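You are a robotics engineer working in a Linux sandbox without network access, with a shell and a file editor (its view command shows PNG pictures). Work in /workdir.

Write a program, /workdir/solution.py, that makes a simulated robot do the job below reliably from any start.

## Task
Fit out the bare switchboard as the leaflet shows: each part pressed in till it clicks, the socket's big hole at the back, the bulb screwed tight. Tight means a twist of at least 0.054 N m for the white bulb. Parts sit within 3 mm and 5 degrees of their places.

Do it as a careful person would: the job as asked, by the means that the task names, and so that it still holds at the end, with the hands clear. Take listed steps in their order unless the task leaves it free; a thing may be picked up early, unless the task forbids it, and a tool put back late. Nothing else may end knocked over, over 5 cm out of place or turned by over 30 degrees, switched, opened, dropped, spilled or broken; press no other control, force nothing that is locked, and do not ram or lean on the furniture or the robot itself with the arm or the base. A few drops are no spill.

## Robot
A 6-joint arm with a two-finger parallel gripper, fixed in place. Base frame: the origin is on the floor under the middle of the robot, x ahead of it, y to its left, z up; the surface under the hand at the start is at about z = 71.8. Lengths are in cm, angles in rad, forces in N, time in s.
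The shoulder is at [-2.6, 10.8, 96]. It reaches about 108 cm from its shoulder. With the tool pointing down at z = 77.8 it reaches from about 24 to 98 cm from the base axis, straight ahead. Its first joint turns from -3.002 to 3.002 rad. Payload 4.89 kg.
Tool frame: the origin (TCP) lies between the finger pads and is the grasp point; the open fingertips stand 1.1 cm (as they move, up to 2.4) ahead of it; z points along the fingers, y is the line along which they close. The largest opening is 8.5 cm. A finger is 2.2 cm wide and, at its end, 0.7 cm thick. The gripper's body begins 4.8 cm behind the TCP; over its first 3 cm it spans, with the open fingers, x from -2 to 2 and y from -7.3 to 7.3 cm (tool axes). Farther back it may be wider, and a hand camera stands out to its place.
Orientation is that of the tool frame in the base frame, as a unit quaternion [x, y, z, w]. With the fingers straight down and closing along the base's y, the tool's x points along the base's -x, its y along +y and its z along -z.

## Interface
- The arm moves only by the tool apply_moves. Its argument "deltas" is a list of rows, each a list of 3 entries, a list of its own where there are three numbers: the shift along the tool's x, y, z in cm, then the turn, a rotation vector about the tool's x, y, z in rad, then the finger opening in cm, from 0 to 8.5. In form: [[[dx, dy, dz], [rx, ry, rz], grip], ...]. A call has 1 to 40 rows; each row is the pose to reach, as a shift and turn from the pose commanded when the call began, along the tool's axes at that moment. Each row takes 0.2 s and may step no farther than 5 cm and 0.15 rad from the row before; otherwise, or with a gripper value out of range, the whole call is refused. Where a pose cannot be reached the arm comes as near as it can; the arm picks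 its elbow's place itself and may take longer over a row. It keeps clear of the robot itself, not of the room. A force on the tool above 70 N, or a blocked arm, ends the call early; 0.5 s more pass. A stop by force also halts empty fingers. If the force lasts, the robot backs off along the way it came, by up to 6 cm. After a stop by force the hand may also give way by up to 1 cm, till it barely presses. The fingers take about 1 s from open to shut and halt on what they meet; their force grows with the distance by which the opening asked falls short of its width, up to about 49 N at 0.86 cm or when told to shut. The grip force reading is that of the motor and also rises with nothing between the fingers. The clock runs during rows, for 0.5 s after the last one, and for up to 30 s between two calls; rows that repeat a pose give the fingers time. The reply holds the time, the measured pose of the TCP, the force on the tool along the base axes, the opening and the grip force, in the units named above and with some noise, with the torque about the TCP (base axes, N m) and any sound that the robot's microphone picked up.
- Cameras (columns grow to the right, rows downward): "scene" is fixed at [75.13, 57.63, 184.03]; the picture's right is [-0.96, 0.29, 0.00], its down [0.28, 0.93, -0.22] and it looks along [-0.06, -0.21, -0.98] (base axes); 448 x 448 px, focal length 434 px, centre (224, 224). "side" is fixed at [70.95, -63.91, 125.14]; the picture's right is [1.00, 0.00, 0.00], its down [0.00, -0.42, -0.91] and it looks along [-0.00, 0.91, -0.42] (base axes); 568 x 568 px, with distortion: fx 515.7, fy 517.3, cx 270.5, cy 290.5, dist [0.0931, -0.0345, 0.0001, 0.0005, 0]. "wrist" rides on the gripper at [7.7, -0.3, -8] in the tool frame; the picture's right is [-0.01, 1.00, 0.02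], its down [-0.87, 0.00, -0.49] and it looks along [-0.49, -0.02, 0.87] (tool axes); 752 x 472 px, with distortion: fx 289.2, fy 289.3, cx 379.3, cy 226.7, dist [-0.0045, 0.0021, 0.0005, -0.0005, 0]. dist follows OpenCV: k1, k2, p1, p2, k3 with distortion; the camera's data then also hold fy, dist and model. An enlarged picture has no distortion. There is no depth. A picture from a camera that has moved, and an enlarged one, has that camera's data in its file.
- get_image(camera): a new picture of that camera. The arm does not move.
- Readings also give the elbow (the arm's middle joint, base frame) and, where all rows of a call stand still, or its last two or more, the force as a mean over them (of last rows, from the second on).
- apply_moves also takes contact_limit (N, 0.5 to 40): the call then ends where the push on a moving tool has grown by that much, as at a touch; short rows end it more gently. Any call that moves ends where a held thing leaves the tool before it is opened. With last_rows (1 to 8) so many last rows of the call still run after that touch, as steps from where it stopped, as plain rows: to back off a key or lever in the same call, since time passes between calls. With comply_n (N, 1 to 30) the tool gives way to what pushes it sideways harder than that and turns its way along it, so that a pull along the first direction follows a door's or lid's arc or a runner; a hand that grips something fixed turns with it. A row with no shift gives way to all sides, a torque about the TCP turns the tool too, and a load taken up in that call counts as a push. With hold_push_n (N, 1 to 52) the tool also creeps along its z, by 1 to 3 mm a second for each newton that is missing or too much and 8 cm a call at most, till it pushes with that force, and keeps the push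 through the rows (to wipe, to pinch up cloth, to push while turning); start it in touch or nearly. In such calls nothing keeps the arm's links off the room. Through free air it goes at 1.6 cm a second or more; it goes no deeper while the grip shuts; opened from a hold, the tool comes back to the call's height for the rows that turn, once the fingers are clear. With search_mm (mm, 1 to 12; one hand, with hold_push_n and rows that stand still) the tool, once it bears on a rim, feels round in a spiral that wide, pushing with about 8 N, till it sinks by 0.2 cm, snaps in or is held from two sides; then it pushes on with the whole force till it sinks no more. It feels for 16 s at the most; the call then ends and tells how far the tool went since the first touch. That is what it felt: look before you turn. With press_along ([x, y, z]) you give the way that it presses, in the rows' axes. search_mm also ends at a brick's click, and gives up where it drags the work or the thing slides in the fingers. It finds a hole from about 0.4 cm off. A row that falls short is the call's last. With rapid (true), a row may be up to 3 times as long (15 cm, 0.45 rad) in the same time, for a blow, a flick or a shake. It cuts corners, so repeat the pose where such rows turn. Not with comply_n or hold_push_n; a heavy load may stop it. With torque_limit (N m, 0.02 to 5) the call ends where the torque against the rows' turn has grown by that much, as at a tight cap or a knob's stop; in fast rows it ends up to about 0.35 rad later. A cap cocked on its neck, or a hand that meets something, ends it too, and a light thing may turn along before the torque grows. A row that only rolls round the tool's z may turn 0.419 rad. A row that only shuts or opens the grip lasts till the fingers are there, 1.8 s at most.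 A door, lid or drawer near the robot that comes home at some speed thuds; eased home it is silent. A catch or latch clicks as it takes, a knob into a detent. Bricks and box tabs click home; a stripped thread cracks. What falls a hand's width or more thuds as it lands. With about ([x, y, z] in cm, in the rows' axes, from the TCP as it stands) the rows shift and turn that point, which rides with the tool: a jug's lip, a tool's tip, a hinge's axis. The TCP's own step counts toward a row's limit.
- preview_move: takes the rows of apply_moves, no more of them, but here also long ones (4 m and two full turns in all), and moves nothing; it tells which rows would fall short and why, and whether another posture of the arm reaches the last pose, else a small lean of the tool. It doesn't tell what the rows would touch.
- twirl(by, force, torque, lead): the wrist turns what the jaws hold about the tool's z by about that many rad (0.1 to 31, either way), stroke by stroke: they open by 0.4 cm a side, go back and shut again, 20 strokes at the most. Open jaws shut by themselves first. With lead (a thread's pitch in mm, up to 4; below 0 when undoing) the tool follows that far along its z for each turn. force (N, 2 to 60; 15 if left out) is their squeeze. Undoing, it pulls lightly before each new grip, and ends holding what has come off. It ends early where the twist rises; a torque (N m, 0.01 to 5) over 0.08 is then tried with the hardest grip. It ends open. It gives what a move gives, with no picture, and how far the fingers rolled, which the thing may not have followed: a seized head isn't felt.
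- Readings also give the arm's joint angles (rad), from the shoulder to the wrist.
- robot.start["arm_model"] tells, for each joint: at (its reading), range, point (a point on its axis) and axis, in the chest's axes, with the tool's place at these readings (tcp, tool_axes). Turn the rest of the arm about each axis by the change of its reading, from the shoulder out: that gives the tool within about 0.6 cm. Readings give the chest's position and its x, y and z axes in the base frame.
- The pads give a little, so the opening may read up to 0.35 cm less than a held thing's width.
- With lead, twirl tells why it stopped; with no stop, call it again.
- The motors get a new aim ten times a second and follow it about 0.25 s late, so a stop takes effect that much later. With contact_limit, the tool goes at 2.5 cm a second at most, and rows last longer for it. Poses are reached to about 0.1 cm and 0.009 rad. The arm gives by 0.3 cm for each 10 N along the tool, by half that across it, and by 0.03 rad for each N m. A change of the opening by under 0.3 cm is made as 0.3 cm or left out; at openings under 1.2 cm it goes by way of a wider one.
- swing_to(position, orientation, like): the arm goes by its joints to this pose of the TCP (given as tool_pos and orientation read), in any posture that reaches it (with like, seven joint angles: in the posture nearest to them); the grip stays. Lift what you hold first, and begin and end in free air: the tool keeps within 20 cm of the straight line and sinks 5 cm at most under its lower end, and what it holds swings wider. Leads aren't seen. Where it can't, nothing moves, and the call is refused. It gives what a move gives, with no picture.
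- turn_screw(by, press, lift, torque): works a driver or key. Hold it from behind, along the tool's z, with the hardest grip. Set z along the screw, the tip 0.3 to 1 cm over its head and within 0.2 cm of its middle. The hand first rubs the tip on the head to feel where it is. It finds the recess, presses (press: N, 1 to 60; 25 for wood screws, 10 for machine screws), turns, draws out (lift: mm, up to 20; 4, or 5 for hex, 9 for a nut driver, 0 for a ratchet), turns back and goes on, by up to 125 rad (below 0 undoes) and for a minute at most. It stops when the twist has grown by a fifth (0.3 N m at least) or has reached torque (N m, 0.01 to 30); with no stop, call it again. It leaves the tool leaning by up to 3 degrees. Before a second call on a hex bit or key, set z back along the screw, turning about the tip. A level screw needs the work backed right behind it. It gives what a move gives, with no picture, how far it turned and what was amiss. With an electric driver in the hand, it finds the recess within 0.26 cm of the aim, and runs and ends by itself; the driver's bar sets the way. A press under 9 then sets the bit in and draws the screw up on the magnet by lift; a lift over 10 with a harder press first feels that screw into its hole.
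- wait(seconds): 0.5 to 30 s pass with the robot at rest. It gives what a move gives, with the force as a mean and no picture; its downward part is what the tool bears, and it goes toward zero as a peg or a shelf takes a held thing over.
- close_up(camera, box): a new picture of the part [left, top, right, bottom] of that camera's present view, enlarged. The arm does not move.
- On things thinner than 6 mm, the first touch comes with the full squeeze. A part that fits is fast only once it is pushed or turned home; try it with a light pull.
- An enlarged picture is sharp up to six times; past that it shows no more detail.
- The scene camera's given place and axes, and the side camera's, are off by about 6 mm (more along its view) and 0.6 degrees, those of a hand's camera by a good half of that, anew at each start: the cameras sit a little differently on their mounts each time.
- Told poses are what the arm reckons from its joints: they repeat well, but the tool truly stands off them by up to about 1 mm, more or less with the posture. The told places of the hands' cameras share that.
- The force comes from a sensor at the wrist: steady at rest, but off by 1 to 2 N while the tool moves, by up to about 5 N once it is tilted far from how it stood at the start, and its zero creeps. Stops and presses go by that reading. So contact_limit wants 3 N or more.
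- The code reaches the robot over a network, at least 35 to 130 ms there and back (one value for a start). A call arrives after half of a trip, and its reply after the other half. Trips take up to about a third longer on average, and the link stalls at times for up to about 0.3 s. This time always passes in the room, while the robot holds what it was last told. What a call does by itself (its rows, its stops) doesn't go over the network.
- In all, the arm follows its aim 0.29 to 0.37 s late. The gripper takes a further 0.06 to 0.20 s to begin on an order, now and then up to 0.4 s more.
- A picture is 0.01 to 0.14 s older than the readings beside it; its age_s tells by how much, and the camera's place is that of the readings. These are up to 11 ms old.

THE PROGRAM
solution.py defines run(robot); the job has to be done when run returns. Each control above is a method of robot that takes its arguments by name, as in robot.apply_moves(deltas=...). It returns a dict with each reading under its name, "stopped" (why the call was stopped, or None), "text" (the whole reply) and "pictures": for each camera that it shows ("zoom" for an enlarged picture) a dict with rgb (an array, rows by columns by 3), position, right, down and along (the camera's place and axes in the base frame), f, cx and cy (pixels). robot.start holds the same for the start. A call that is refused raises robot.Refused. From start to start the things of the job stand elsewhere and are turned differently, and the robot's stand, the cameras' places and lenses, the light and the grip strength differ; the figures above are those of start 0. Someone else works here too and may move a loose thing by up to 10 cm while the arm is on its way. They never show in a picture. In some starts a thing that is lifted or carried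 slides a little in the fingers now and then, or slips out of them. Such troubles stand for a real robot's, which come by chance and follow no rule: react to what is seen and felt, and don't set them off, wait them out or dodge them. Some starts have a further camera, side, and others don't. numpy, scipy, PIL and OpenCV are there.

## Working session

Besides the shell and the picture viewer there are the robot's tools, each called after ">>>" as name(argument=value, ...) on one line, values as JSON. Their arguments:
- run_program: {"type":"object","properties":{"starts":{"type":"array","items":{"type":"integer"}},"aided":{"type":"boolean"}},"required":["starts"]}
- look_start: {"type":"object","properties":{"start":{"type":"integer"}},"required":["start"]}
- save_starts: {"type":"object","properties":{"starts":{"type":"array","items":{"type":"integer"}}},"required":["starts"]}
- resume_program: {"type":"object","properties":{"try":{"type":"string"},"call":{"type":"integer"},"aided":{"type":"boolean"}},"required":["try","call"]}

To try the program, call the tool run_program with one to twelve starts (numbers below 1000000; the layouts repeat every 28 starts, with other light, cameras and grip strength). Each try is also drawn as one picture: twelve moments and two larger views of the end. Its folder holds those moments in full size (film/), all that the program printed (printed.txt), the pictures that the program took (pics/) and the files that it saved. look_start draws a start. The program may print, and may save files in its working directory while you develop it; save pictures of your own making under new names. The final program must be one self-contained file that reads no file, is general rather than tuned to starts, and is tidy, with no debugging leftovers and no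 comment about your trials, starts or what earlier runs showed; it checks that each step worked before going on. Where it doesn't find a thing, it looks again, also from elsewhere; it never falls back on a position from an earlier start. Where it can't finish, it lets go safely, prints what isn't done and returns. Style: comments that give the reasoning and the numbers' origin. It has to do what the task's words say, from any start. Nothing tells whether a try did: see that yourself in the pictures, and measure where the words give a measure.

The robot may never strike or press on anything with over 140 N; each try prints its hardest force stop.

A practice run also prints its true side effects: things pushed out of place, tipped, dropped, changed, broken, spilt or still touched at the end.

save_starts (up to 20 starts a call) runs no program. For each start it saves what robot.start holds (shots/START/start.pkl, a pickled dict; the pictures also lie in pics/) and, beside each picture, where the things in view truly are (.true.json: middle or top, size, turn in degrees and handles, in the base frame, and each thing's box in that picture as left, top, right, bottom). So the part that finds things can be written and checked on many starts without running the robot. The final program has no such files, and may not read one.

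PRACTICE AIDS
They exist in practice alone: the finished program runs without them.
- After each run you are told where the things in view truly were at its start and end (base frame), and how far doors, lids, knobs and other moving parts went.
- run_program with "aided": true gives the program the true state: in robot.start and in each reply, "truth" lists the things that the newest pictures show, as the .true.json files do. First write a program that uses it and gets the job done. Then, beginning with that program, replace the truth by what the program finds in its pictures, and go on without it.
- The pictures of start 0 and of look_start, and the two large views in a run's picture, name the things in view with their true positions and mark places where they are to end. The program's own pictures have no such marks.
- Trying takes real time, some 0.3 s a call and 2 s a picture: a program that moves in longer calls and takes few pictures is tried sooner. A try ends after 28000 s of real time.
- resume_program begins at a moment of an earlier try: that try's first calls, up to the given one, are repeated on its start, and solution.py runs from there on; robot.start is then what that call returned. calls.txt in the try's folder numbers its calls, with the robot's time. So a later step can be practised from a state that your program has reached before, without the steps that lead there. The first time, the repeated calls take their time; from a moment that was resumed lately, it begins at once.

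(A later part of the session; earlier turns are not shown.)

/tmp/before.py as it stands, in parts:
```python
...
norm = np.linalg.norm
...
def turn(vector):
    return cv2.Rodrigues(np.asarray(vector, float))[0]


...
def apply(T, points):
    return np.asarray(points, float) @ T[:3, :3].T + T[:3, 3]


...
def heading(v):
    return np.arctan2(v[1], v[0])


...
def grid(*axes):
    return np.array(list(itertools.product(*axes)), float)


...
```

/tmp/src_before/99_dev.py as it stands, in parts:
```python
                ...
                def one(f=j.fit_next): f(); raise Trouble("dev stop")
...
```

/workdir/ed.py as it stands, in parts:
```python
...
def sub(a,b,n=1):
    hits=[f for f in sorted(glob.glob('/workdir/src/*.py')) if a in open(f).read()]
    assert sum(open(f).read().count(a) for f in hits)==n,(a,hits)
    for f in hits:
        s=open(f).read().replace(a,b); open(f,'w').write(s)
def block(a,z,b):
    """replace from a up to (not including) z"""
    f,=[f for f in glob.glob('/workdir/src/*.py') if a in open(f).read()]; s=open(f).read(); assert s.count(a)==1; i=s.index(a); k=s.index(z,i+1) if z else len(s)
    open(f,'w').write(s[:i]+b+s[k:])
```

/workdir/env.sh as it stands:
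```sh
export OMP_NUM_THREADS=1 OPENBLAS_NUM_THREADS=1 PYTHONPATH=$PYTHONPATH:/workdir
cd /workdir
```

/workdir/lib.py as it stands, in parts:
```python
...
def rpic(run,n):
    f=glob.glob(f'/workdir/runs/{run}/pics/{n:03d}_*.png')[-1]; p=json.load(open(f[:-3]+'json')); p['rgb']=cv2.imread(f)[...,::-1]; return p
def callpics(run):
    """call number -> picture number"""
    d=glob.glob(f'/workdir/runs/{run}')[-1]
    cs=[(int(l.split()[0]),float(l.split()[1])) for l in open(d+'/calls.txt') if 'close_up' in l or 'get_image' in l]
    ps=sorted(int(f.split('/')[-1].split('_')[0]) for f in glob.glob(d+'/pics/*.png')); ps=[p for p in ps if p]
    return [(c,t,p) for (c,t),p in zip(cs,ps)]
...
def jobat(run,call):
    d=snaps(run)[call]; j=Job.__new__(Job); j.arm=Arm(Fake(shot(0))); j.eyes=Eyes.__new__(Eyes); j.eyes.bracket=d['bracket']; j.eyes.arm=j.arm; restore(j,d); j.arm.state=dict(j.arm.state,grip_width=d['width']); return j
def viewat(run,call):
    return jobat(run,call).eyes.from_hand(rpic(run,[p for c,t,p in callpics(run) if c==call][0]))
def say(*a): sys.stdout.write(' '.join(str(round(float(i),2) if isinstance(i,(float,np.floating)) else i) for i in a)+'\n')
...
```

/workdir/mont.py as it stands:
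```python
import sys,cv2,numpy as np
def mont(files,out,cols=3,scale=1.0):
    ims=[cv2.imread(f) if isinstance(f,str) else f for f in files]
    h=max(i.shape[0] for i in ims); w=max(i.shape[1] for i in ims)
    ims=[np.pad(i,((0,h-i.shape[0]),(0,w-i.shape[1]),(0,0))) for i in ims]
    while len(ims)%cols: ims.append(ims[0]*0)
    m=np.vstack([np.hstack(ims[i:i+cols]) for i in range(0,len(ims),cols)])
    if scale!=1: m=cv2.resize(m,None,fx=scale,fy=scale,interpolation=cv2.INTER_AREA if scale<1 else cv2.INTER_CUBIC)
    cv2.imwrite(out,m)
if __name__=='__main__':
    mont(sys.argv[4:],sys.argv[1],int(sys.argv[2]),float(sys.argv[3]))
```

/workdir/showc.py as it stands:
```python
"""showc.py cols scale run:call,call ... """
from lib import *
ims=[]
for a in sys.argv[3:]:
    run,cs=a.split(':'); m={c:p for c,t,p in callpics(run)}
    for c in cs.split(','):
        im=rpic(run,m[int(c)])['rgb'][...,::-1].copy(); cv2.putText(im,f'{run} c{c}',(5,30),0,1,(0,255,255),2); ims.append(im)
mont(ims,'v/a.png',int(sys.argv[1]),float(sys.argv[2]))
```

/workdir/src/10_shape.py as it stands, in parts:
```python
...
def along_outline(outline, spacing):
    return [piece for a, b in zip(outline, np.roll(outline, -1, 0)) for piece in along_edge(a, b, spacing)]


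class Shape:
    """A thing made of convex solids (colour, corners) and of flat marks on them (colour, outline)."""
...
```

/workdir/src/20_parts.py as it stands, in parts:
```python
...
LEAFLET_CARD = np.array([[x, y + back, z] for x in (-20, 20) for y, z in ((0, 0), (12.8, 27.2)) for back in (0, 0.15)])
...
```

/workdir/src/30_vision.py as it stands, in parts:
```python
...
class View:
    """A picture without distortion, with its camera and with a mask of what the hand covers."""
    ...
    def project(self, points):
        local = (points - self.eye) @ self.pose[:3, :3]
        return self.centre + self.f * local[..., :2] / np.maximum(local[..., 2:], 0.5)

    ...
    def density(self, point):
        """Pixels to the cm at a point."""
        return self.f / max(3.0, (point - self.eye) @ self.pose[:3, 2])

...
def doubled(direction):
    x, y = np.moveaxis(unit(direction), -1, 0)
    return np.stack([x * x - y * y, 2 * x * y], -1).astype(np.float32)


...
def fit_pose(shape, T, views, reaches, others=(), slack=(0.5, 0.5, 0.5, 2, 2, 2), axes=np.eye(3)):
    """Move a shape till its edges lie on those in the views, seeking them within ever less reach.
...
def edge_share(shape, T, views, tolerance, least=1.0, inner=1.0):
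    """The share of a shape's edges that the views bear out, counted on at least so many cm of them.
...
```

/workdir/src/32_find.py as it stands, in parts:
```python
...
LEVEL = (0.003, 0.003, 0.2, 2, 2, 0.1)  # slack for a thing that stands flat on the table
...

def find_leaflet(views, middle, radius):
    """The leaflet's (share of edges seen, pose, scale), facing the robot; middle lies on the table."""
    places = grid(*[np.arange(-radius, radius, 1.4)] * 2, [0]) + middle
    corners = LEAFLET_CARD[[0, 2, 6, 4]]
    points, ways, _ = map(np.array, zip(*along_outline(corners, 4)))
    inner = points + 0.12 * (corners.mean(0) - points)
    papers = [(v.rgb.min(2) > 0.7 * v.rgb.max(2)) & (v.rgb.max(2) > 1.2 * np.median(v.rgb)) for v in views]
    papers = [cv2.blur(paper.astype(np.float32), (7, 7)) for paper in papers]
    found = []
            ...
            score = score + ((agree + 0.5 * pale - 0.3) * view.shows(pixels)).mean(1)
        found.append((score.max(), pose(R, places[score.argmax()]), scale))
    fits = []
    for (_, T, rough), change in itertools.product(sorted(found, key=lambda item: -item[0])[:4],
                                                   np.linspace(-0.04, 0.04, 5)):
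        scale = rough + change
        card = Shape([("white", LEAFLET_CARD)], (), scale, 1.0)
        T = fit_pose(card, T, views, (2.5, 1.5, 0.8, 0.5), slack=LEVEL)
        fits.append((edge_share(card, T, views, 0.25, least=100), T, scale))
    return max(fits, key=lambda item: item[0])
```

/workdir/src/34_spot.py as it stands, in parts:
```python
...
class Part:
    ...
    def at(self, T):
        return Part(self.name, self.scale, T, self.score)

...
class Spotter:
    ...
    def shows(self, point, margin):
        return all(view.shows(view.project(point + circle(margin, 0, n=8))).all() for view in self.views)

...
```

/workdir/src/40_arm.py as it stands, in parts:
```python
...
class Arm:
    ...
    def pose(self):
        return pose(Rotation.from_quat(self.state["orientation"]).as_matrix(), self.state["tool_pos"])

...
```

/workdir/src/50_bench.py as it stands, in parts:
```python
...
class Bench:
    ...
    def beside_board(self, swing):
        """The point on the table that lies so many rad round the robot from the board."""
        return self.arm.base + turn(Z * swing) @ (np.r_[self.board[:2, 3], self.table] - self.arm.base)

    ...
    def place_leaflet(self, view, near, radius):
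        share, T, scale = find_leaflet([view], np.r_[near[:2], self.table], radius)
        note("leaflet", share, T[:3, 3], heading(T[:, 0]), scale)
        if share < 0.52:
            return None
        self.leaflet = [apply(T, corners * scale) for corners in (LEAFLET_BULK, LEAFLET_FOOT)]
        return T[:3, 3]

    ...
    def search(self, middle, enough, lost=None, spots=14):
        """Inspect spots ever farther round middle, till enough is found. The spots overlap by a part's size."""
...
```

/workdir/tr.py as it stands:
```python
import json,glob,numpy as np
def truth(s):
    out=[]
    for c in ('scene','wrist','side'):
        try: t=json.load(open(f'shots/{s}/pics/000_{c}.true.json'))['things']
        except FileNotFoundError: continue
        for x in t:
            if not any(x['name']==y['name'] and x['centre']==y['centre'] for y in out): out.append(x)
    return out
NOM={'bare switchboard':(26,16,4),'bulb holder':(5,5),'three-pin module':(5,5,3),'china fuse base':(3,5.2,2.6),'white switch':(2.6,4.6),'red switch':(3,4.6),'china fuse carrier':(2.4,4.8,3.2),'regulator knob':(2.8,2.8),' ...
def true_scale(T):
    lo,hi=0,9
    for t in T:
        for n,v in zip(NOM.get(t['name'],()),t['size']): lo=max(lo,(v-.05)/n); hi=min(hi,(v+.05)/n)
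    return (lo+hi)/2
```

```bash
cd /workdir; . ./env.sh; for d in runs/01[4-9]_start* runs/02*_start*; do s=${d##*start}; if [ -f $d/log.txt ]; then echo $((s%28)) ${d##runs/} $(grep " leaflet " $d/log.txt | cut -d' ' -f3- | tr '\n' '|'); fi; done | grep '|' | sort -n | sed 's/  */ /g' | cut -c1-120
```

```text
0 014_start0 0.76 [88.85 5.98 72.08] -0.83 0.93|0.75 [89.19 5.64 71.97] -0.83 0.95|
0 022_start140 0.8 [89.74 6.04 71.7 ] -0.84 0.95|0.8 [89.13 5.66 71.9 ] -0.83 0.95|
1 017_start85 0.86 [87.51 5.95 71.82] -1.13 0.93|0.87 [86.55 5.98 71.96] -1.13 0.91|
1 024_start253 0.84 [86.67 5.94 71.9 ] -1.11 0.91|0.84 [86.5 6.05 71.94] -1.12 0.91|
2 014_start2 0.87 [91.11 14.23 71.96] -0.69 1.0|0.87 [90.29 13.92 72.86] -0.69 0.98|
2 022_start142 0.86 [92.58 14.03 71.67] -0.69 1.02|0.87 [90.38 13.97 72.85] -0.68 0.98|
2 024_start254 0.83 [91.18 14.12 72.28] -0.68 1.0|0.83 [89.98 13.9 73.13] -0.69 0.97|
3 017_start87 0.74 [97.95 -0.82 71.81] -0.87 0.97|0.74 [96.69 -1.22 72.46] -0.86 0.95|
3 024_start255 0.72 [98.37 -1.19 71.71] -0.88 0.97|0.73 [97.06 -1.39 72.17] -0.88 0.95|
4 017_start88 0.76 [93.97 2.68 71.56] -0.91 0.95|0.77 [92.76 2.44 72.29] -0.91 0.93|
4 024_start256 0.72 [93.04 2.86 71.93] -0.91 0.93|0.72 [91.97 2.47 72.75] -0.91 0.91|
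5 014_start5 0.83 [95.95 11.81 71.4 ] -0.76 0.99|0.82 [95.17 11.31 72.22] -0.75 0.97|
5 022_start145 0.8 [95.8 11.14 71.58] -0.76 0.98|0.81 [95.21 11.19 72.14] -0.76 0.97|
5 024_start257 0.71 [97.01 10.84 72.02] -0.76 1.0|0.73 [95.34 11.39 72.26] -0.75 0.97|
6 014_start6 0.78 [96.56 11.89 71.4 ] -0.96 0.95|0.76 [95.22 11.46 72.04] -0.96 0.93|
6 015_start62 0.82 [95.03 11.82 71.52] -0.97 0.95|0.83 [94.33 11.31 72.87] -0.97 0.91|
6 017_start118 0.78 [95.96 11.68 72.32] -0.96 0.93|0.8 [94.28 11.44 72.74] -0.96 0.91|
6 017_start90 0.71 [95.45 11.57 72.09] -0.96 0.93|0.71 [94.35 11.59 72.65] -0.97 0.91|
6 022_start146 0.83 [94.49 11.6 71.87] -0.96 0.93|0.83 [95.27 11.4 72.32] -0.96 0.93|
6 022_start174 0.68 [95.9 11.88 71.97] -0.96 0.93|0.7 [95.43 10.88 72.58] -0.94 0.91|
6 022_start202 0.7 [96.33 11.67 71.78] -0.96 0.93|0.71 [94.53 11.63 72.64] -0.97 0.91|
6 023_start146 0.82 [94.47 11.6 71.88] -0.96 0.93|0.82 [96.13 11.44 71.6 ] -0.96 0.95|
6 024_start258 0.79 [95.33 11.55 72.43] -0.96 0.93|0.8 [94.35 11.4 72.85] -0.97 0.91|
7 014_start7 0.78 [97.87 9.83 72.17] -0.96 0.97|0.8 [96.87 9.4 72.72] -0.96 0.95|
7 015_start63 0.73 [97.32 10.31 72. ] -0.97 0.95|0.71 [96.94 9.66 72.55] -0.96 0.95|
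7 022_start147 0.57 [99.3 9.27 71.75] -0.95 1.0|0.64 [98.12 8.92 72.27] -0.94 0.95|
7 024_start259 0.65 [97.8 10.29 71.92] -0.95 0.97|0.66 [92.16 6.44 72.74] -0.79 0.97|
8 014_start8 0.86 [86.15 14.66 71.94] -0.97 0.95|0.85 [87.03 14.74 71.84] -0.96 0.95|
8 022_start148 0.78 [86.15 15.3 72.16] -0.96 0.93|0.78 [87.05 14.74 71.74] -0.96 0.95|
8 024_start260 0.85 [87.39 15.17 72.03] -0.96 0.95|0.86 [86.96 14.8 71.76] -0.97 0.95|
9 014_start9 0.64 [88.25 13.46 71.82] -0.75 0.97|0.63 [88.33 12.97 71.93] -0.75 0.97|
9 022_start149 0.83 [88.05 12.52 71.63] -0.75 0.97|0.85 [88.09 13.11 71.98] -0.74 0.97|
9 024_start261 0.77 [87.51 12.98 71.99] -0.75 0.97|0.77 [88.62 12.99 71.74] -0.76 0.98|
10 014_start10 0.81 [96.55 1.65 71.64] -0.92 0.95|0.83 [95.63 1.32 72.07] -0.93 0.93|
10 022_start150 0.62 [96.77 1.67 71.81] -0.92 0.95|0.69 [94.95 1.33 72.59] -0.94 0.91|
11 014_start11 0.82 [96.2 3.4 71.49] -0.88 0.99|0.83 [95.72 3.06 71.92] -0.88 0.97|
11 022_start151 0.75 [96.15 3.28 71.56] -0.89 0.97|0.75 [95.6 3.13 71.83] -0.88 0.97|
12 014_start12 0.65 [91.99 17.09 72.08] -0.93 0.95|0.66 [91.45 17.03 71.71] -0.94 0.93|
12 022_start152 0.62 [90.85 18. 72.03] -0.96 0.93|0.67 [91.35 17.01 71.61] -0.95 0.93|
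13 017_start97 0.73 [95.15 7.31 72.11] -0.96 0.93|0.73 [94.06 6.37 72.42] -0.97 0.91|
14 015_start70 0.68 [86.24 13.72 71.94] -0.89 1.0|0.66 [84.26 14.12 72.74] -0.89 0.97|
14 023_start238 0.71 [86.69 14.32 71.37] -0.91 1.02|0.72 [85.57 13.2 72.3 ] -0.9 0.99|
15 015_start71 0.65 [99.36 13.65 71.99] -0.95 0.93|0.65 [99.33 13.87 72.09] -0.96 0.93|
15 023_start239 0.66 [99.35 13.96 71.98] -0.96 0.93|0.67 [99.17 13.72 72.32] -0.96 0.93|
16 015_start72 0.73 [96.61 12.04 71.92] -0.84 0.91|0.66 [97.42 11.85 71.64] -0.82 0.93|
16 023_start240 0.68 [96.44 12.14 72.05] -0.85 0.91|0.67 [96.8 11.86 71.9 ] -0.86 0.91|
16 024_start240 0.67 [96.43 12.13 72.08] -0.85 0.91|0.67 [96.79 11.87 71.93] -0.85 0.91|
17 015_start73 0.8 [90.62 -8.4 71.79] -1.04 0.97|0.79 [90.8 -8.61 71.7 ] -1.04 0.97|
17 023_start241 0.77 [91.07 -8.67 71.6 ] -1.03 0.97|0.77 [90.14 -8.38 72.29] -1.04 0.95|
17 024_start269 0.74 [91.02 -8.46 72.01] -1.05 0.95|0.78 [90.34 -8.47 72.1 ] -1.06 0.95|
18 015_start74 0.77 [97.75 0.54 72.27] -1.09 0.91|0.76 [98.59 -0.27 71.13] -1.09 0.93|
18 023_start242 0.77 [97.76 0.13 71.91] -1.1 0.91|0.75 [97.86 -0.29 71.62] -1.1 0.91|
19 017_start103 0.78 [85.44 16.6 71.72] -0.94 0.91|0.74 [85.78 16.77 71.65] -0.95 0.91|
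20 015_start76 0.83 [91.22 17.14 72.14] -0.93 0.97|0.83 [90.44 16.68 71.87] -0.93 0.97|
20 023_start244 0.8 [91.4 16.94 71.75] -0.94 0.99|0.8 [91.19 16.61 71.22] -0.94 0.99|
21 015_start77 0.68 [106.03 2.34 71.6 ] -1.01 1.0|
21 017_start105 0.69 [103.88 1.93 71.82] -0.99 0.95|0.69 [103.53 1.74 71.9 ] -1.0 0.95|
21 017_start133 0.69 [103.71 2.33 72.03] -1.01 0.97|0.67 [104.31 1.49 71.72] -1.01 0.97|
22 015_start78 0.7 [97.77 10.98 71.83] -0.91 0.93|0.72 [97.5 11.1 71.18] -0.91 0.93|
22 023_start246 0.74 [97.49 11.49 71.42] -0.91 0.93|0.77 [97.5 10.98 71.19] -0.92 0.93|
23 014_start23 0.74 [96.19 21.71 72.06] -0.84 0.95|0.74 [95.87 21.56 71.6 ] -0.84 0.95|
23 023_start247 0.75 [94.98 21.19 72.26] -0.83 0.93|0.75 [96.64 21.51 71.21] -0.83 0.97|
24 017_start108 0.82 [85.23 8.59 72.03] -0.91 0.93|0.83 [86.61 8.22 70.93] -0.91 0.95|
25 015_start81 0.73 [90.98 11.53 71.35] -0.73 0.91|0.74 [91.96 11.41 70.82] -0.73 0.93|
25 023_start249 0.72 [91.27 11.48 72.03] -0.73 0.91|0.74 [91.47 11.51 71.22] -0.74 0.91|
26 014_start26 0.76 [94.16 4.15 71.63] -1.1 0.97|0.77 [93.13 4.02 72.49] -1.1 0.95|
26 023_start250 0.77 [93.78 4.18 71.98] -1.09 0.97|0.78 [93.02 4.15 72.55] -1.09 0.95|
27 015_start83 0.82 [89.36 4.18 71.97] -0.87 0.93|0.82 [88.71 4.22 72.94] -0.86 0.91|
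27 023_start251 0.84 [90.32 4.91 72.05] -0.87 0.93|0.83 [88.69 4.25 72.88] -0.87 0.91|
27 024_start251 0.85 [90.31 4.9 72.08] -0.87 0.93|0.84 [88.68 4.17 72.87] -0.87 0.91|
```

```bash
cd /workdir; . ./env.sh; cat ed.py; python3 - <<'E'
from ed import *
sub('''        fits.append((edge_share(card, T, views, 0.25, least=100), T, scale))
    return max(fits, key=lambda item: item[0])
''','''        # The counter's own edge can pass for the card's, but then there is no paper just inside the outline.
        bare = np.mean([np.mean((1 - view.at(paper, pixels)) * view.shows(pixels))
                        for view, paper in zip(views, papers) for pixels in [view.project(apply(T, scale * inner))]])
        fits.append((edge_share(card, T, views, 0.25, least=100), T, scale, bare))
    return fits
''')
E
cat > exp/u3.py <<'E'
from lib import *
import os
for d in sorted(glob.glob('runs/02[234]_start*'))[int(sys.argv[1])::2]:
    run=d[5:]
    L=[l for l in open(d+'/log.txt') if ' leaflet ' in l]
    c0,c1=int(L[-2].split()[0]),int(L[-1].split()[0])
    j=jobat(run,c1+1); v=viewat(run,c0)
    near=np.array(re.search(r'\[(.*?)\]',L[-2]).group(1).split(),float)
    v.pose=v.told@j.eyes.mount
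    f=sorted(find_leaflet([v],np.r_[near[:2],j.table],6),key=lambda i:-i[0])
    best=max(f,key=lambda i:i[0]-i[3])
    other=[i for i in f if norm(i[1][:2,3]-best[1][:2,3])>3.5][:1]
    say(run,best[0],best[3],best[1][:3,3],*[x for o in other for x in ('|',o[0],o[3],o[1][:3,3])])
E
python3 exp/u3.py 0 > /tmp/a0 & python3 exp/u3.py 1 > /tmp/a1; wait; cat /tmp/a0 /tmp/a1
```

```text
import glob
def sub(a,b,n=1):
    hits=[f for f in sorted(glob.glob('/workdir/src/*.py')) if a in open(f).read()]
    assert sum(open(f).read().count(a) for f in hits)==n,(a,hits)
    for f in hits:
        s=open(f).read().replace(a,b); open(f,'w').write(s)
def block(a,z,b):
    """replace from a up to (not including) z"""
    f,=[f for f in glob.glob('/workdir/src/*.py') if a in open(f).read()]; s=open(f).read(); assert s.count(a)==1; i=s.index(a); k=s.index(z,i+1) if z else len(s)
    open(f,'w').write(s[:i]+b+s[k:])
022_start140 0.8 0.11 [89.13  5.66 71.9 ]
022_start145 0.81 0.13 [95.21 11.18 72.14]
022_start147 0.64 0.11 [98.12  8.92 72.27]
022_start149 0.84 0.14 [88.09 13.11 71.99]
022_start151 0.75 0.17 [95.6   3.13 71.84] | 0.48 0.2 [98.68  0.46 72.  ]
022_start174 0.66 0.02 [89.87  7.77 71.92] | 0.7 0.08 [95.46 10.87 72.57]
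023_start146 0.82 0.18 [96.13 11.44 71.6 ] | 0.56 0.26 [98.32  8.54 72.46]
023_start239 0.67 0.15 [99.18 13.72 72.31]
023_start241 0.77 0.18 [90.89 -8.53 71.65]
023_start244 0.8 0.16 [91.15 16.6  71.23]
023_start247 0.75 0.19 [96.63 21.5  71.22] | 0.61 0.15 [90.05 17.52 71.4 ]
023_start250 0.78 0.15 [92.98  4.13 72.57]
024_start240 0.67 0.09 [96.78 11.87 71.93]
024_start253 0.81 0.2 [85.98  6.95 71.98]
024_start255 0.73 0.12 [97.07 -1.39 72.17]
024_start257 0.73 0.14 [95.33 11.38 72.28]
024_start259 0.66 0.04 [92.16  6.44 72.74] | 0.63 0.06 [96.93  9.75 72.35]
024_start261 0.77 0.15 [88.62 12.99 71.74]
022_start142 0.87 0.22 [90.38 13.97 72.85]
022_start146 0.82 0.18 [95.26 11.39 72.32] | 0.56 0.26 [98.24  8.59 72.48]
022_start148 0.78 0.19 [87.05 14.75 71.74]
022_start150 0.69 0.09 [94.97  1.33 72.58]
022_start152 0.67 0.14 [91.35 17.02 71.6 ]
022_start202 0.71 0.15 [94.5  11.62 72.67] | 0.65 0.1 [89.92  7.46 72.21]
023_start238 0.71 0.16 [84.74 14.03 72.33] | 0.48 0.26 [87.67 11.   72.57]
023_start240 0.67 0.08 [96.8  11.85 71.9 ]
023_start242 0.75 0.16 [98.74 -0.39 70.99] | 0.63 0.13 [92.27 -4.29 71.18]
023_start246 0.77 0.09 [97.51 10.97 71.19]
023_start249 0.74 0.1 [91.47 11.51 71.22]
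023_start251 0.83 0.15 [89.47  4.2  72.17]
024_start251 0.84 0.15 [88.68  4.18 72.88]
024_start254 0.83 0.15 [90.77 13.93 72.49]
024_start256 0.72 0.13 [91.96  2.46 72.75]
024_start258 0.8 0.15 [94.37 11.41 72.84] | 0.67 0.08 [90.22  7.4  71.79]
024_start260 0.86 0.18 [86.95 14.8  71.76]
024_start269 0.78 0.14 [90.34 -8.48 72.11] | 0.59 0.09 [ 84.65 -11.36  71.88]
```

```bash
cd /workdir; . ./env.sh; python3 - <<'E'
from ed import *
block('def find_leaflet(',None,'''def find_leaflet(view, scene, middle, radius):
    """The leaflet's (share of edges seen, pose, scale), facing the robot; middle lies on the table."""
    places = grid(*[np.arange(-radius, radius, 1.4)] * 2, [0]) + middle
    corners = LEAFLET_CARD[[0, 2, 6, 4]]
    points, ways, _ = map(np.array, zip(*along_outline(corners, 4)))
    inner = points + 0.12 * (corners.mean(0) - points)
    paper = (view.rgb.min(2) > 0.7 * view.rgb.max(2)) & (view.rgb.max(2) > 1.2 * np.median(view.rgb))
    paper = cv2.blur(paper.astype(np.float32), (7, 7))
    found = []
    for scale, yaw in itertools.product((0.93, 0.97, 1.02, 1.06),
                                        heading(middle) - np.pi / 2 + np.radians(np.arange(-60, 70, 5))):
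        R = turn(Z * yaw)
        rim = places[:, None] + scale * points @ R.T
        pixels = view.project(rim)
        lines = view.at(view.lines(0.7 * view.density(middle)), pixels)
        agree = (lines * doubled(view.project(rim + ways @ R.T) - pixels)).sum(2)
        pale = view.at(paper, view.project(places[:, None] + scale * inner @ R.T))
        score = ((agree + 0.5 * pale - 0.3) * view.shows(pixels)).mean(1)
        found.append((score.max(), pose(R, places[score.argmax()]), scale))
    fits = []
    for (_, T, rough), change in itertools.product(sorted(found, key=lambda item: -item[0])[:6],
                                                   np.linspace(-0.04, 0.04, 5)):
        scale = rough + change
        card = Shape([("white", LEAFLET_CARD)], (), scale, 1.0)
        T = fit_pose(card, T, [view], (2.5, 1.5, 0.8, 0.5), slack=LEVEL)
        share = edge_share(card, T, [view], 0.25, least=100)
        # From the front, the counter's edge can pass for the card's lower one. The scene camera tells them apart.
        T2 = fit_pose(card, T, [scene], (2.5, 1.5, 0.8), slack=(0.003, 0.003, 0.005, 1, 1, 0.1))
        fits.append((share, T, scale, edge_share(card, T, [scene], 1.5, least=100), edge_share(card, T2, [scene], 0.5, least=100), norm(T2[:3,3]-T[:3,3])))
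    return fits


''')
E
cat > exp/u3.py <<'E'
from lib import *
import os
for d in sorted(glob.glob('runs/02[234]_start*'))[int(sys.argv[1])::2]:
    run=d[5:]
    L=[l for l in open(d+'/log.txt') if ' leaflet ' in l]
    c0,c1=int(L[-2].split()[0]),int(L[-1].split()[0])
    j=jobat(run,c1+1); v=viewat(run,c0); s=View(rpic(run,callpics(run)[1][2]))
    near=np.array(re.search(r'\[(.*?)\]',L[-2]).group(1).split(),float)
    v.pose=v.told@j.eyes.mount
    f=sorted(find_leaflet(v,s,np.r_[near[:2],j.table],6),key=lambda i:-i[0]-i[4])
    best=f[0]
    other=[i for i in f if norm(i[1][:2,3]-best[1][:2,3])>3.5][:1]
    say(run,best[0],*best[3:],best[1][:3,3],*[x for o in other for x in ('|',o[0],*o[3:],o[1][:3,3])])
E
python3 exp/u3.py 0 > /tmp/a0 & python3 exp/u3.py 1 > /tmp/a1; wait; cat /tmp/a0 /tmp/a1
```

```text
022_start140 0.79 0.69 0.78 0.36 [89.95  5.62 71.22]
022_start145 0.8 0.72 0.7 1.21 [95.22 11.19 72.14]
022_start147 0.64 0.83 0.73 0.62 [98.12  8.92 72.27] | 0.54 0.71 0.72 1.15 [94.38  4.89 72.34]
022_start149 0.83 0.63 0.78 0.79 [88.85 13.18 71.32]
022_start151 0.75 0.72 0.79 1.05 [95.61  3.13 71.83] | 0.48 0.72 0.56 0.22 [99.16  0.15 71.5 ]
022_start174 0.7 0.62 0.75 1.64 [95.46 10.87 72.57] | 0.67 0.68 0.64 0.53 [89.46  7.68 72.35]
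023_start146 0.81 0.71 0.77 0.66 [95.26 11.41 72.3 ] | 0.6 0.75 0.67 0.47 [89.93  7.39 72.27]
023_start239 0.52 0.71 0.92 1.54 [100.51  13.16  71.91] | 0.55 0.63 0.65 2.11 [93.32  8.85 71.86]
023_start241 0.77 0.81 0.85 0.77 [90.89 -8.53 71.65] | 0.59 0.69 0.61 0.85 [ 85.   -11.5   71.99]
023_start244 0.79 0.72 0.76 0.66 [90.52 16.58 71.87] | 0.57 0.66 0.56 0.82 [86.13 12.86 71.12]
023_start247 0.75 0.74 0.76 1.58 [96.63 21.5  71.22] | 0.56 0.6 0.63 1.96 [91.38 17.16 71.14]
023_start250 0.71 0.75 0.83 1.65 [92.98  5.05 71.97] | 0.56 0.67 0.55 0.07 [95.5   1.3  72.73]
024_start240 0.67 0.62 0.75 0.53 [96.78 11.87 71.93]
024_start253 0.83 0.8 0.75 2.22 [87.26  6.03 71.21]
024_start255 0.73 0.66 0.78 0.57 [97.06 -1.39 72.17]
024_start257 0.73 0.82 0.72 1.06 [95.33 11.38 72.28]
024_start259 0.63 0.7 0.81 1.24 [96.93  9.75 72.35] | 0.66 0.82 0.73 1.19 [92.16  6.44 72.74]
024_start261 0.78 0.78 0.72 0.59 [88.62 12.99 71.74]
022_start142 0.87 0.79 0.84 1.13 [90.38 13.97 72.85]
022_start146 0.83 0.71 0.78 0.65 [95.28 11.41 72.31] | 0.6 0.75 0.67 0.69 [90.14  7.28 72.25]
022_start148 0.78 0.76 0.79 0.81 [87.05 14.75 71.74]
022_start150 0.69 0.81 0.78 0.39 [94.97  1.33 72.58]
022_start152 0.67 0.69 0.76 0.5 [91.39 17.04 71.55] | 0.61 0.71 0.67 0.87 [85.48 13.62 71.41]
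022_start202 0.71 0.69 0.82 1.1 [94.5  11.62 72.67] | 0.59 0.67 0.63 0.96 [89.55  7.5  72.23]
023_start238 0.69 0.63 0.75 1.27 [84.09 14.01 72.97] | 0.48 0.67 0.58 1.44 [87.67 11.   72.57]
023_start240 0.67 0.62 0.73 0.57 [96.8  11.85 71.9 ] | 0.47 0.68 0.62 1.08 [100.4    9.35  71.77]
023_start242 0.75 0.79 0.81 0.65 [98.74 -0.39 70.99] | 0.63 0.75 0.65 0.89 [92.27 -4.29 71.18]
023_start246 0.77 0.72 0.83 0.37 [97.51 10.97 71.19]
023_start249 0.73 0.66 0.81 1.6 [91.97 11.48 70.86]
023_start251 0.83 0.78 0.75 1.22 [88.68  4.25 72.88] | 0.53 0.65 0.54 1.84 [91.77  1.8  73.04]
024_start251 0.83 0.78 0.72 1.24 [88.68  4.18 72.88] | 0.54 0.64 0.51 2.01 [91.7   1.74 73.06]
024_start254 0.82 0.77 0.85 0.82 [89.98 13.9  73.14]
024_start256 0.72 0.79 0.71 0.35 [91.96  2.46 72.75]
024_start258 0.8 0.7 0.8 1.19 [94.37 11.41 72.84] | 0.67 0.69 0.68 2.39 [90.22  7.4  71.79]
024_start260 0.89 0.82 0.75 0.98 [87.74 14.02 71.71]
024_start269 0.73 0.77 0.83 1.39 [90.83 -8.62 71.73] | 0.59 0.79 0.75 1.77 [ 84.65 -11.36  71.88]
```

```bash
cd /workdir; . ./env.sh; python3 - <<'E'
from ed import *
block("        # From the front, the counter's edge can pass",'    return fits','''        def bright(view, inset):
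            low = np.linspace(corners[0], corners[3], 30)
            assert low[:,2].max()<0.1
            grey = cv2.blur(view.rgb.min(2), (3, 3)).astype(float)
            pixels = view.project(apply(T, scale * (low + inset * (corners.mean(0) - low))))
            ref = view.project(apply(T, scale * (points + 0.5 * (corners.mean(0) - points))))
            return np.percentile(view.at(grey, pixels), 70) / np.percentile(view.at(grey, ref), 80)
        fits.append((share, T, scale, bright(view, 0.06), bright(view, 0.12), bright(scene, 0.12)))
''')
E
sed -i 's/-i\[0\]-i\[4\]/-i[0]-min(1,i[3])/' exp/u3.py
python3 exp/u3.py 0 > /tmp/a0 & python3 exp/u3.py 1 > /tmp/a1; wait; cat /tmp/a0 /tmp/a1
```

```text
022_start140 0.8 0.86 0.92 0.62 [89.12  5.66 71.91]
022_start145 0.81 0.85 0.92 0.56 [95.21 11.18 72.14]
022_start147 0.64 0.89 0.97 0.94 [98.12  8.92 72.27] | 0.54 0.62 0.61 0.65 [94.38  4.89 72.34]
022_start149 0.84 0.87 0.94 0.92 [88.09 13.11 71.99]
022_start151 0.75 0.89 0.96 0.9 [95.6   3.13 71.84] | 0.48 0.91 0.96 0.63 [98.68  0.46 72.  ]
022_start174 0.7 0.85 0.94 0.64 [95.46 10.87 72.57] | 0.67 0.65 0.65 0.71 [89.46  7.68 72.35]
023_start146 0.82 0.87 0.98 0.8 [96.13 11.44 71.6 ] | 0.56 0.92 0.95 0.76 [98.32  8.54 72.46]
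023_start239 0.67 0.87 0.96 0.62 [99.18 13.72 72.31] | 0.56 0.75 0.75 0.58 [92.45  8.94 72.16]
023_start241 0.77 0.88 0.97 0.68 [90.21 -8.37 72.23] | 0.59 0.74 0.73 0.61 [ 85.   -11.5   71.99]
023_start244 0.8 0.9 0.97 0.92 [91.15 16.6  71.23] | 0.58 0.67 0.65 0.64 [86.99 12.53 71.34]
023_start247 0.75 0.88 0.97 0.88 [96.63 21.5  71.22] | 0.61 0.8 0.8 0.78 [90.05 17.52 71.4 ]
023_start250 0.78 0.87 0.96 0.64 [93.02  4.16 72.55] | 0.56 0.9 0.95 0.7 [95.5   1.3  72.73]
024_start240 0.67 0.88 0.96 0.86 [96.78 11.87 71.93]
024_start253 0.83 0.88 0.93 0.95 [87.26  6.03 71.21]
024_start255 0.73 0.86 0.94 0.7 [97.07 -1.39 72.17]
024_start257 0.73 0.86 0.94 0.94 [95.33 11.38 72.28]
024_start259 0.63 0.88 0.94 0.8 [96.93  9.75 72.35] | 0.66 0.68 0.67 0.67 [92.16  6.44 72.74]
024_start261 0.78 0.89 0.96 0.75 [88.62 12.99 71.74]
022_start142 0.87 0.86 0.95 0.88 [90.38 13.97 72.85]
022_start146 0.83 0.87 0.97 0.84 [95.26 11.39 72.32] | 0.56 0.93 0.9 0.79 [98.24  8.59 72.48]
022_start148 0.78 0.87 0.94 0.93 [87.05 14.75 71.74]
022_start150 0.69 0.86 0.95 0.93 [94.97  1.33 72.58]
022_start152 0.67 0.87 0.96 0.94 [91.39 17.04 71.55] | 0.61 0.63 0.63 0.64 [85.24 13.4  71.75]
022_start202 0.71 0.87 0.95 0.9 [94.5  11.62 72.67] | 0.56 0.93 0.95 0.63 [98.16  8.73 72.43]
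023_start238 0.72 0.87 0.95 0.95 [85.57 13.2  72.3 ]
023_start240 0.67 0.88 0.96 0.86 [96.8  11.85 71.9 ] | 0.47 0.91 0.98 0.66 [100.4    9.35  71.77]
023_start242 0.75 0.9 0.96 0.83 [98.74 -0.39 70.99] | 0.63 0.73 0.72 0.81 [92.27 -4.29 71.18]
023_start246 0.77 0.89 0.95 0.96 [97.51 10.98 71.19]
023_start249 0.74 0.85 0.93 0.89 [91.47 11.51 71.22]
023_start251 0.83 0.88 0.95 0.71 [89.48  4.21 72.16]
024_start251 0.84 0.88 0.95 0.81 [88.68  4.18 72.88] | 0.54 0.93 0.96 0.79 [91.7   1.74 73.06]
024_start254 0.83 0.89 0.96 0.84 [90.77 13.93 72.49]
024_start256 0.72 0.87 0.95 0.82 [91.96  2.46 72.75]
024_start258 0.8 0.88 0.94 0.94 [94.37 11.41 72.84] | 0.58 0.91 0.94 0.8 [98.01  8.61 72.53]
024_start260 0.89 0.86 0.97 0.97 [87.74 14.02 71.71]
024_start269 0.78 0.88 0.96 0.91 [90.34 -8.48 72.11] | 0.59 0.72 0.72 0.88 [ 84.65 -11.36  71.88]
```

```bash
cd /workdir; . ./env.sh; python3 - <<'E'
from ed import *
block("        share = edge_share(card, T, [view], 0.25, least=100)",None,'''        # The counter's edge can pass for the card's lower one, but the strip behind it is a fifth duller than paper.
        strip, core = (view.at(grey, view.project(apply(T, scale * spots)))
                       for spots in (inner[points[:, 2] < 0.1], (points + corners.mean(0)) / 2))
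        dullness = max(0, 0.9 - np.percentile(strip, 70) / np.percentile(core + 1, 80))
        fits.append((edge_share(card, T, [view], 0.25, least=100) - 1.5 * dullness, T, scale))
    return max(fits, key=lambda item: item[0])


''')
sub('def find_leaflet(view, scene, middle, radius):','def find_leaflet(view, middle, radius):')
sub('''    paper = cv2.blur(paper.astype(np.float32), (7, 7))
''','''    paper, grey = cv2.blur(np.float32(paper), (7, 7)), cv2.blur(np.float32(view.rgb.min(2)), (3, 3))
''')
sub('find_leaflet([view], np.r_','find_leaflet(view, np.r_')
E
cat > exp/u3.py <<'E'
from lib import *
import os
for d in sorted(glob.glob('runs/02[234]_start*')+glob.glob('runs/017_start*'))[int(sys.argv[1])::2]:
    run=d[5:]
    L=[l for l in open(d+'/log.txt') if ' leaflet ' in l]
    c0,c1=int(L[-2].split()[0]),int(L[-1].split()[0])
    j0=jobat(run,c0); j=jobat(run,c1+1); v=viewat(run,c0)
    old=np.array(re.search(r'\[(.*?)\]',L[-1]).group(1).split(),float)
    a=find_leaflet(v,j0.beside_board(-0.4),30)
    v.pose=v.told@j.eyes.mount
    b=find_leaflet(v,np.r_[a[1][:2,3],j.table],6)
    say(run,a[0],b[0],norm(a[1][:2,3]-old[:2]),norm(b[1][:2,3]-old[:2]))
E
python3 exp/u3.py 0 > /tmp/a0 & python3 exp/u3.py 1 > /tmp/a1; wait; cat /tmp/a0 /tmp/a1 | paste - - 
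```

```text
017_start103 0.78 0.73 0.38 0.67	017_start108 0.83 0.82 1.43 0.72
017_start133 0.69 0.67 1.04 0.01	017_start87 0.74 0.74 1.34 0.01
017_start90 0.71 0.71 1.1 0.08	022_start140 0.8 0.8 0.73 0.0
022_start145 0.8 0.81 0.59 0.01	022_start147 0.57 0.64 1.25 0.0
022_start149 0.84 0.84 0.57 0.39	022_start151 0.75 0.75 0.57 0.0
022_start174 0.68 0.7 1.11 0.01	023_start146 0.82 0.82 1.67 0.0
023_start239 0.65 0.67 0.3 0.01	023_start241 0.77 0.77 0.96 0.78
023_start244 0.8 0.8 0.4 0.02	023_start247 0.75 0.75 1.66 0.01
023_start250 0.77 0.79 0.76 0.02	024_start240 0.67 0.67 0.43 0.0
024_start253 0.84 0.84 0.2 0.01	024_start255 0.72 0.73 1.33 0.01
024_start257 0.72 0.72 1.74 0.42	024_start259 0.65 0.63 6.81 5.81
024_start261 0.77 0.77 0.74 0.01	017_start105 0.7 0.69 0.05 0.03
017_start118 0.78 0.8 1.69 0.0	017_start85 0.86 0.87 0.99 0.01
017_start88 0.76 0.77 1.23 0.01	017_start97 0.73 0.73 1.45 0.03
022_start142 0.86 0.87 2.2 0.0	022_start146 0.83 0.83 0.8 0.01
022_start148 0.79 0.77 1.05 0.01	022_start150 0.62 0.69 1.86 0.01
022_start152 0.68 0.67 0.58 0.06	022_start202 0.71 0.71 1.15 0.02
023_start238 0.71 0.71 1.58 0.01	023_start240 0.68 0.67 0.46 0.01
023_start242 0.77 0.75 0.43 0.86	023_start246 0.74 0.77 0.51 0.02
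023_start249 0.72 0.74 0.18 0.01	023_start251 0.84 0.83 1.75 0.0
024_start251 0.85 0.84 1.8 0.01	024_start254 0.83 0.83 1.23 0.01
024_start256 0.72 0.73 1.13 0.01	024_start258 0.79 0.8 0.97 0.03
024_start260 0.85 0.89 0.57 1.1	024_start269 0.74 0.78 0.68 0.0
```

```bash
cd /workdir; ./lg 024_start269 "== adaptor" 70 170
```

```text
470 == adaptor 786.9 115.61
474 seen [(adaptor, 0.91, 0)] 0
474 plan True 0.19 [0. 0.] 3.38 4.58
476 last look 0.92 [ 0.04 -0.01 -0. ]
479 grip 3.38 3.36 50.6 [-0.31 0.18 0.36]
480 weight -0.81
482 held 0.84 0.84 [0. 0. 0.01] [-0. 0. 0.]
485 held 0.88 0.88 [-0. 0. 0.01] [0. 0. 0.]
486 board 0.93 [0.01 0.08 0.01]
489 touch 1.08 [0.01 0.01] 0.03
490 light push 1.0
491 stop: stopped in row 5: it sank and bears again, or is held from two sides
491 search 1.0 [-0.27 -0.2 ] stopped in row 5: it sank and bears again, or is held from two sides
495 held 0.85 0.85 [-0.01 -0. 0. ] [0. 0. 0.]
496 board 0.92 [-0.14 -0.05 0.01]
499 touch 1.06 [0.03 0. ] 0.04
500 light push 1.01
501 search 0.87 [-0.3 -0.93] None
509 last look 0.02 [0.03 0. 0. ]
509 !! Trying again: the adaptor is no longer where it was.
513 board 0.89 [-0.07 -0.61 0. ]
517 seen [] 2
517 !! Looking for the adaptor.
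519 board 0.88 [-0.01 0.01 -0. ]
523 seen [] 3
527 seen [] 4
531 seen [] 10
535 seen [(bulb, 0.8, 75)] 10
539 seen [] 15
543 seen [] 15
547 seen [] 16
551 seen [] 53
555 seen [] 53
559 seen [] 54
563 seen [] 54
563 !! Looking for the adaptor.
565 board 0.87 [-0. 0.01 0. ]
567 tray 0.94 [54.18 51. 71.82] -0.86
569 tray 0.94 [54.16 50.97 71.83] -0.86
573 seen [] 54
577 seen [] 54
581 seen [] 54
585 seen [] 54
589 seen [] 58
593 seen [] 59
597 seen [(bulb, 0.78, 75)] 59
601 seen [] 63
605 seen [] 67
609 seen [] 69
613 seen [] 74
617 seen [] 76
621 seen [] 80
625 seen [(bulb, 0.82, 75)] 81
625 !! Looking for the adaptor.
627 board 0.88 [-0. -0.02 0. ]
629 tray 0.94 [54.17 50.99 71.81] -0.86
631 tray 0.94 [54.15 50.97 71.82] -0.86
635 seen [] 82
639 seen [] 80
643 seen [] 78
647 seen [] 79
651 seen [] 78
655 seen [] 78
659 seen [] 77
663 seen [] 77
667 seen [(bulb, 0.76, 75)] 76
671 seen [] 77
675 seen [] 57
679 seen [] 60
683 seen [] 59
683 !! Giving up: the adaptor is nowhere to be seen.
```

```bash
cd /workdir; . ./env.sh; python3 showc.py 2 1 024_start269:474,485,486,509,515,517; sed -n 1,111p src/20_parts.py
```

```text
# ------------------------------------------------------------------ the parts
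# All sizes were measured by fitting these models to close pictures. They hold for a board 26 cm long;
# the whole kit comes larger or smaller by one factor, which is measured on the board at the start.
# A part's frame has its origin in the middle of its foot and z up. The board's frame has its origin in
# the middle of its top, x to the right and y to the back, as in the leaflet's view from above.


def switch_solids(width, rocker_colour):
    return [("dark", box(width - 0.43, 4.17, 0, 1.4)), ("white", box(width, 4.6, 1.4, 2.2)),
            (rocker_colour, rounded(box(width - 1.32, 2.68, 2.2, 2.71), 0.15))]


def adaptor_body():
    corners = [(side * x, y) for side in (1, -1) for x, y in ((0.55, 1.39), (1.11, -1.09))]
    return np.vstack([rod(r, z0, z1, x, y, 16)
                      for x, y in corners for r, z0, z1 in ((0.71, 1.53, 3.46), (0.61, 1.41, 3.58))])


def bulb_glass():
    rings = [circle(2.26 * np.cos(a), 4.99 + 2.26 * np.sin(a), n=16) for a in np.radians(range(-20, 90, 20))]
    return np.vstack([circle(1.2, 1.78, n=16)] + rings)


PINS = ((0, 1.28, 0.36), (0.95, -0.94, 0.26), (-0.95, -0.94, 0.26))  # x, y, radius; the big one is at the back


def grip(axis, width, z0, z1, length=0.0, y=0.0):
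    """Two faces to grip: the closing axis (None: any way across a round part), their distance, middle and size."""
    return axis, width, np.array([0, y, (z0 + z1) / 2]), np.array([length, z1 - z0])


# folds: in how many turns about z the part looks the same (0: round). depth: how far it sinks into its seat.
# press: (closing axis, opening, z) at which the fingertips bear evenly on its top, clear of rockers and shafts.
# blob: the colours that give it away. rests: its axes that usually point up. twins: turns that hardly show.
KINDS = {
    "bulb holder": dict(
        solids=[("dark", rod(1.9, 0, 1.4)), ("white", rod(2.51, 1.4, 2.2)), ("brass", rod(1.56, 2.5, 4.1))],
        marks=[("bore", circle(1.12, 4.1))],
        grips=[grip(None, 3.1, 2.5, 4.1), grip(None, 5.0, 1.4, 2.2)],
        folds=0, depth=1.4, press=(None, 1.9, 4.1), blob=["bright"], rests=[Z]),
    "socket": dict(
        solids=[("dark", box(4.57, 4.57, 0, 1.4)), ("white", box(5, 5, 1.4, 3))],
        marks=[("hole", circle(r + 0.02, 3, x, y, 12)) for x, y, r in PINS],
        grips=[grip(X, 5.0, 1.4, 3.0, 5.0), grip(Y, 5.0, 1.4, 3.0, 5.0)],
        folds=1, depth=1.4, press=(None, 0, 3.0), blob=["bright"], rests=[Z], twins=(90, 180, 270)),
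    "fuse base": dict(
        solids=[("white", box(2.58, 4.78, 0, 1.4)), ("white", box(3, 5.2, 1.4, 2.6))],
        marks=[("hole", oblong(1.05, 0.35, 2.6, 0, y)) for y in (1.4, -1.4)],
        grips=[grip(X, 3.0, 1.4, 2.6, 5.2), grip(Y, 5.2, 1.4, 2.6, 3.0)],
        folds=2, depth=1.4, press=(None, 0, 2.6), blob=["bright"], rests=[Z]),
    "pilot lamp": dict(
        solids=[("dark", np.vstack([circle(0.7, 0), rod(0.8, 0.1, 1.4)])),
                ("orange", np.vstack([rod(1.05, 1.4, 2.5), circle(0.7, 2.9)]))],
        marks=[("crease", circle(0.7, 2.9))],
        grips=[grip(None, 2.1, 1.4, 2.5), grip(Z, 2.9, 0.95, 1.95, 1.0)],
        folds=0, depth=1.4, press=(None, 0, 2.9), blob=["orange"], rests=[Z, X, -Z]),
    "white switch": dict(
        solids=switch_solids(2.6, "white"), marks=[],
        grips=[grip(X, 2.6, 1.4, 2.2, 4.6), grip(Y, 4.6, 1.4, 2.2, 2.6)],
        folds=2, depth=1.4, press=(Y, 3.6, 2.2), blob=["bright"], rests=[Z]),
    "regulator": dict(
        solids=[("dark", box(4.17, 4.17, 0, 1.4)), ("white", box(4.6, 4.6, 1.4, 2.35)),
                ("steel", np.vstack([rod(0.3, 2.35, 3.2, n=12), circle(0.2, 3.35, n=12)]))],
        marks=[("hole", circle(0.1, 2.37, x, y, 8)) for x, y, _ in circle(1.86, 0, n=8)],
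        grips=[grip(X, 4.6, 1.4, 2.35, 4.6), grip(Y, 4.6, 1.4, 2.35, 4.6)],
        folds=4, depth=1.4, press=(None, 1.4, 2.35), blob=["bright"], rests=[Z]),
    "red switch": dict(
        solids=switch_solids(3.0, "red"), marks=[],
        grips=[grip(X, 3.0, 1.4, 2.2, 4.6), grip(Y, 4.6, 1.4, 2.2, 3.0)],
        folds=2, depth=1.4, press=(Y, 3.6, 2.2), blob=["red", "bright"], rests=[Z]),
    "fuse carrier": dict(
        solids=[("white", box(2.39, 4.79, 1, 1.75)), ("white", rounded(box(0.87, 3.5, 1.75, 2.94), 0.25))]
        + [("brass", box(0.97, 0.28, 0, 1, 0, y)) for y in (1.4, -1.4)], marks=[],
        grips=[grip(X, 1.4, 1.75, 3.0, 3.5), grip(Y, 4.8, 1.0, 1.75, 2.4), grip(Y, 4.0, 1.75, 3.0, 0.9)],
        folds=2, depth=1.0, press=(None, 0, 3.2), blob=["bright"], rests=[Z, X - 0.36 * Z]),
    "knob": dict(
        solids=[("dark", np.vstack([rod(1.4, 0, 1.03), circle(1.32, 1.75), circle(1.2, 1.9)]))],
        marks=[("hole", circle(0.33, 0, n=12)[::-1])],
        grips=[grip(None, 2.78, 0.0, 1.5)],
        folds=0, depth=0.95, press=(None, 0, 1.9), blob=["dark"], rests=[Z, -Z]),
    "adaptor": dict(
        solids=[("blue", adaptor_body())] + [("brass", rod(r, 0, 1.41, x, y, 12)) for x, y, r in PINS], marks=[],
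        grips=[grip(Y, 3.9, 1.5, 3.45, 1.1, 0.15), grip(X, 3.64, 1.5, 3.45, 0, -1.09)],
        folds=1, depth=1.4, press=(None, 0, 3.58), blob=["blue"], rests=[Z, X, -X, Y], twins=(80, 120, 180, 240, 280)),
    "bulb": dict(
        solids=[("steel", np.vstack([circle(0.88, 0), rod(1.09, 0.2, 1.78)])), ("white", bulb_glass())], marks=[],
        grips=[grip(None, 4.45, 4.95, 5.05)],
        folds=0, depth=1.6, press=None, blob=["bright"], rests=[Z, X + 0.25 * Z]),
}
TUMBLED = {0: [X, -Z], 1: [X, -X, Y, -Y, -Z], 2: [X, Y, -Z], 4: [X, -Z]}  # other rests, by the number of folds
SURE, LIKELY = 0.74, 0.57  # likeness of a part that is beyond doubt, and the least that counts

# The leaflet's steps 2 to 7 in their order: the part, and where its foot ends in the board's frame.
STEPS = [("bulb holder", (-8.5, 3.4, -1.4)), ("socket", (8.5, 3.4, -1.4)),
         ("fuse base", (-2, 3.4, -1.4)), ("pilot lamp", (2.6, 3.4, -1.4)),
         ("white switch", (-10, -4, -1.4)), ("white switch", (-5.2, -4, -1.4)),
         ("regulator", (1.5, -4, -1.4)), ("red switch", (8.5, -4, -1.4)),
         ("fuse carrier", (-2, 3.4, 0.2)), ("knob", (1.5, -4, 1.0)),
         ("adaptor", (8.5, 3.4, 0.2)), ("bulb", (-8.5, 3.4, 1.18))]
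SHORT_CATCH = ("white switch", "red switch", "knob")  # these jump by 1 mm as they click in, the others by 4
GOES_ON = {"fuse carrier": "fuse base", "knob": "regulator", "adaptor": "socket", "bulb": "bulb holder"}

ROUGH_TABLE = 71.8  # as the task tells it, good to about 1 cm; only the first search starts from it
SIZES = (0.94, 1.0, 1.06)  # the kit's sizes that this search tries
BOARD_HEIGHT = 4.0
BOARD_SOLIDS = [("wood", box(26, 16, -3.6, 0))]  # it stands on feet
BOARD_HOLES = [circle(1.93, 0, -8.5, 3.4), oblong(4.64, 4.64, 0, 8.5, 3.4), oblong(2.64, 4.84, 0, -2, 3.4),
               circle(0.82, 0, 2.6, 3.4), oblong(2.24, 4.24, 0, -10, -4), oblong(2.24, 4.24, 0, -5.2, -4),
               oblong(4.24, 4.24, 0, 1.5, -4), oblong(2.64, 4.24, 0, 8.5, -4)]
BOARD_MARKS = [("hole", hole) for hole in BOARD_HOLES] + [
    ("screw", circle(0.317, 0, x, y, 8)) for x, y, _ in oblong(24.4, 14.4, 0)]
```

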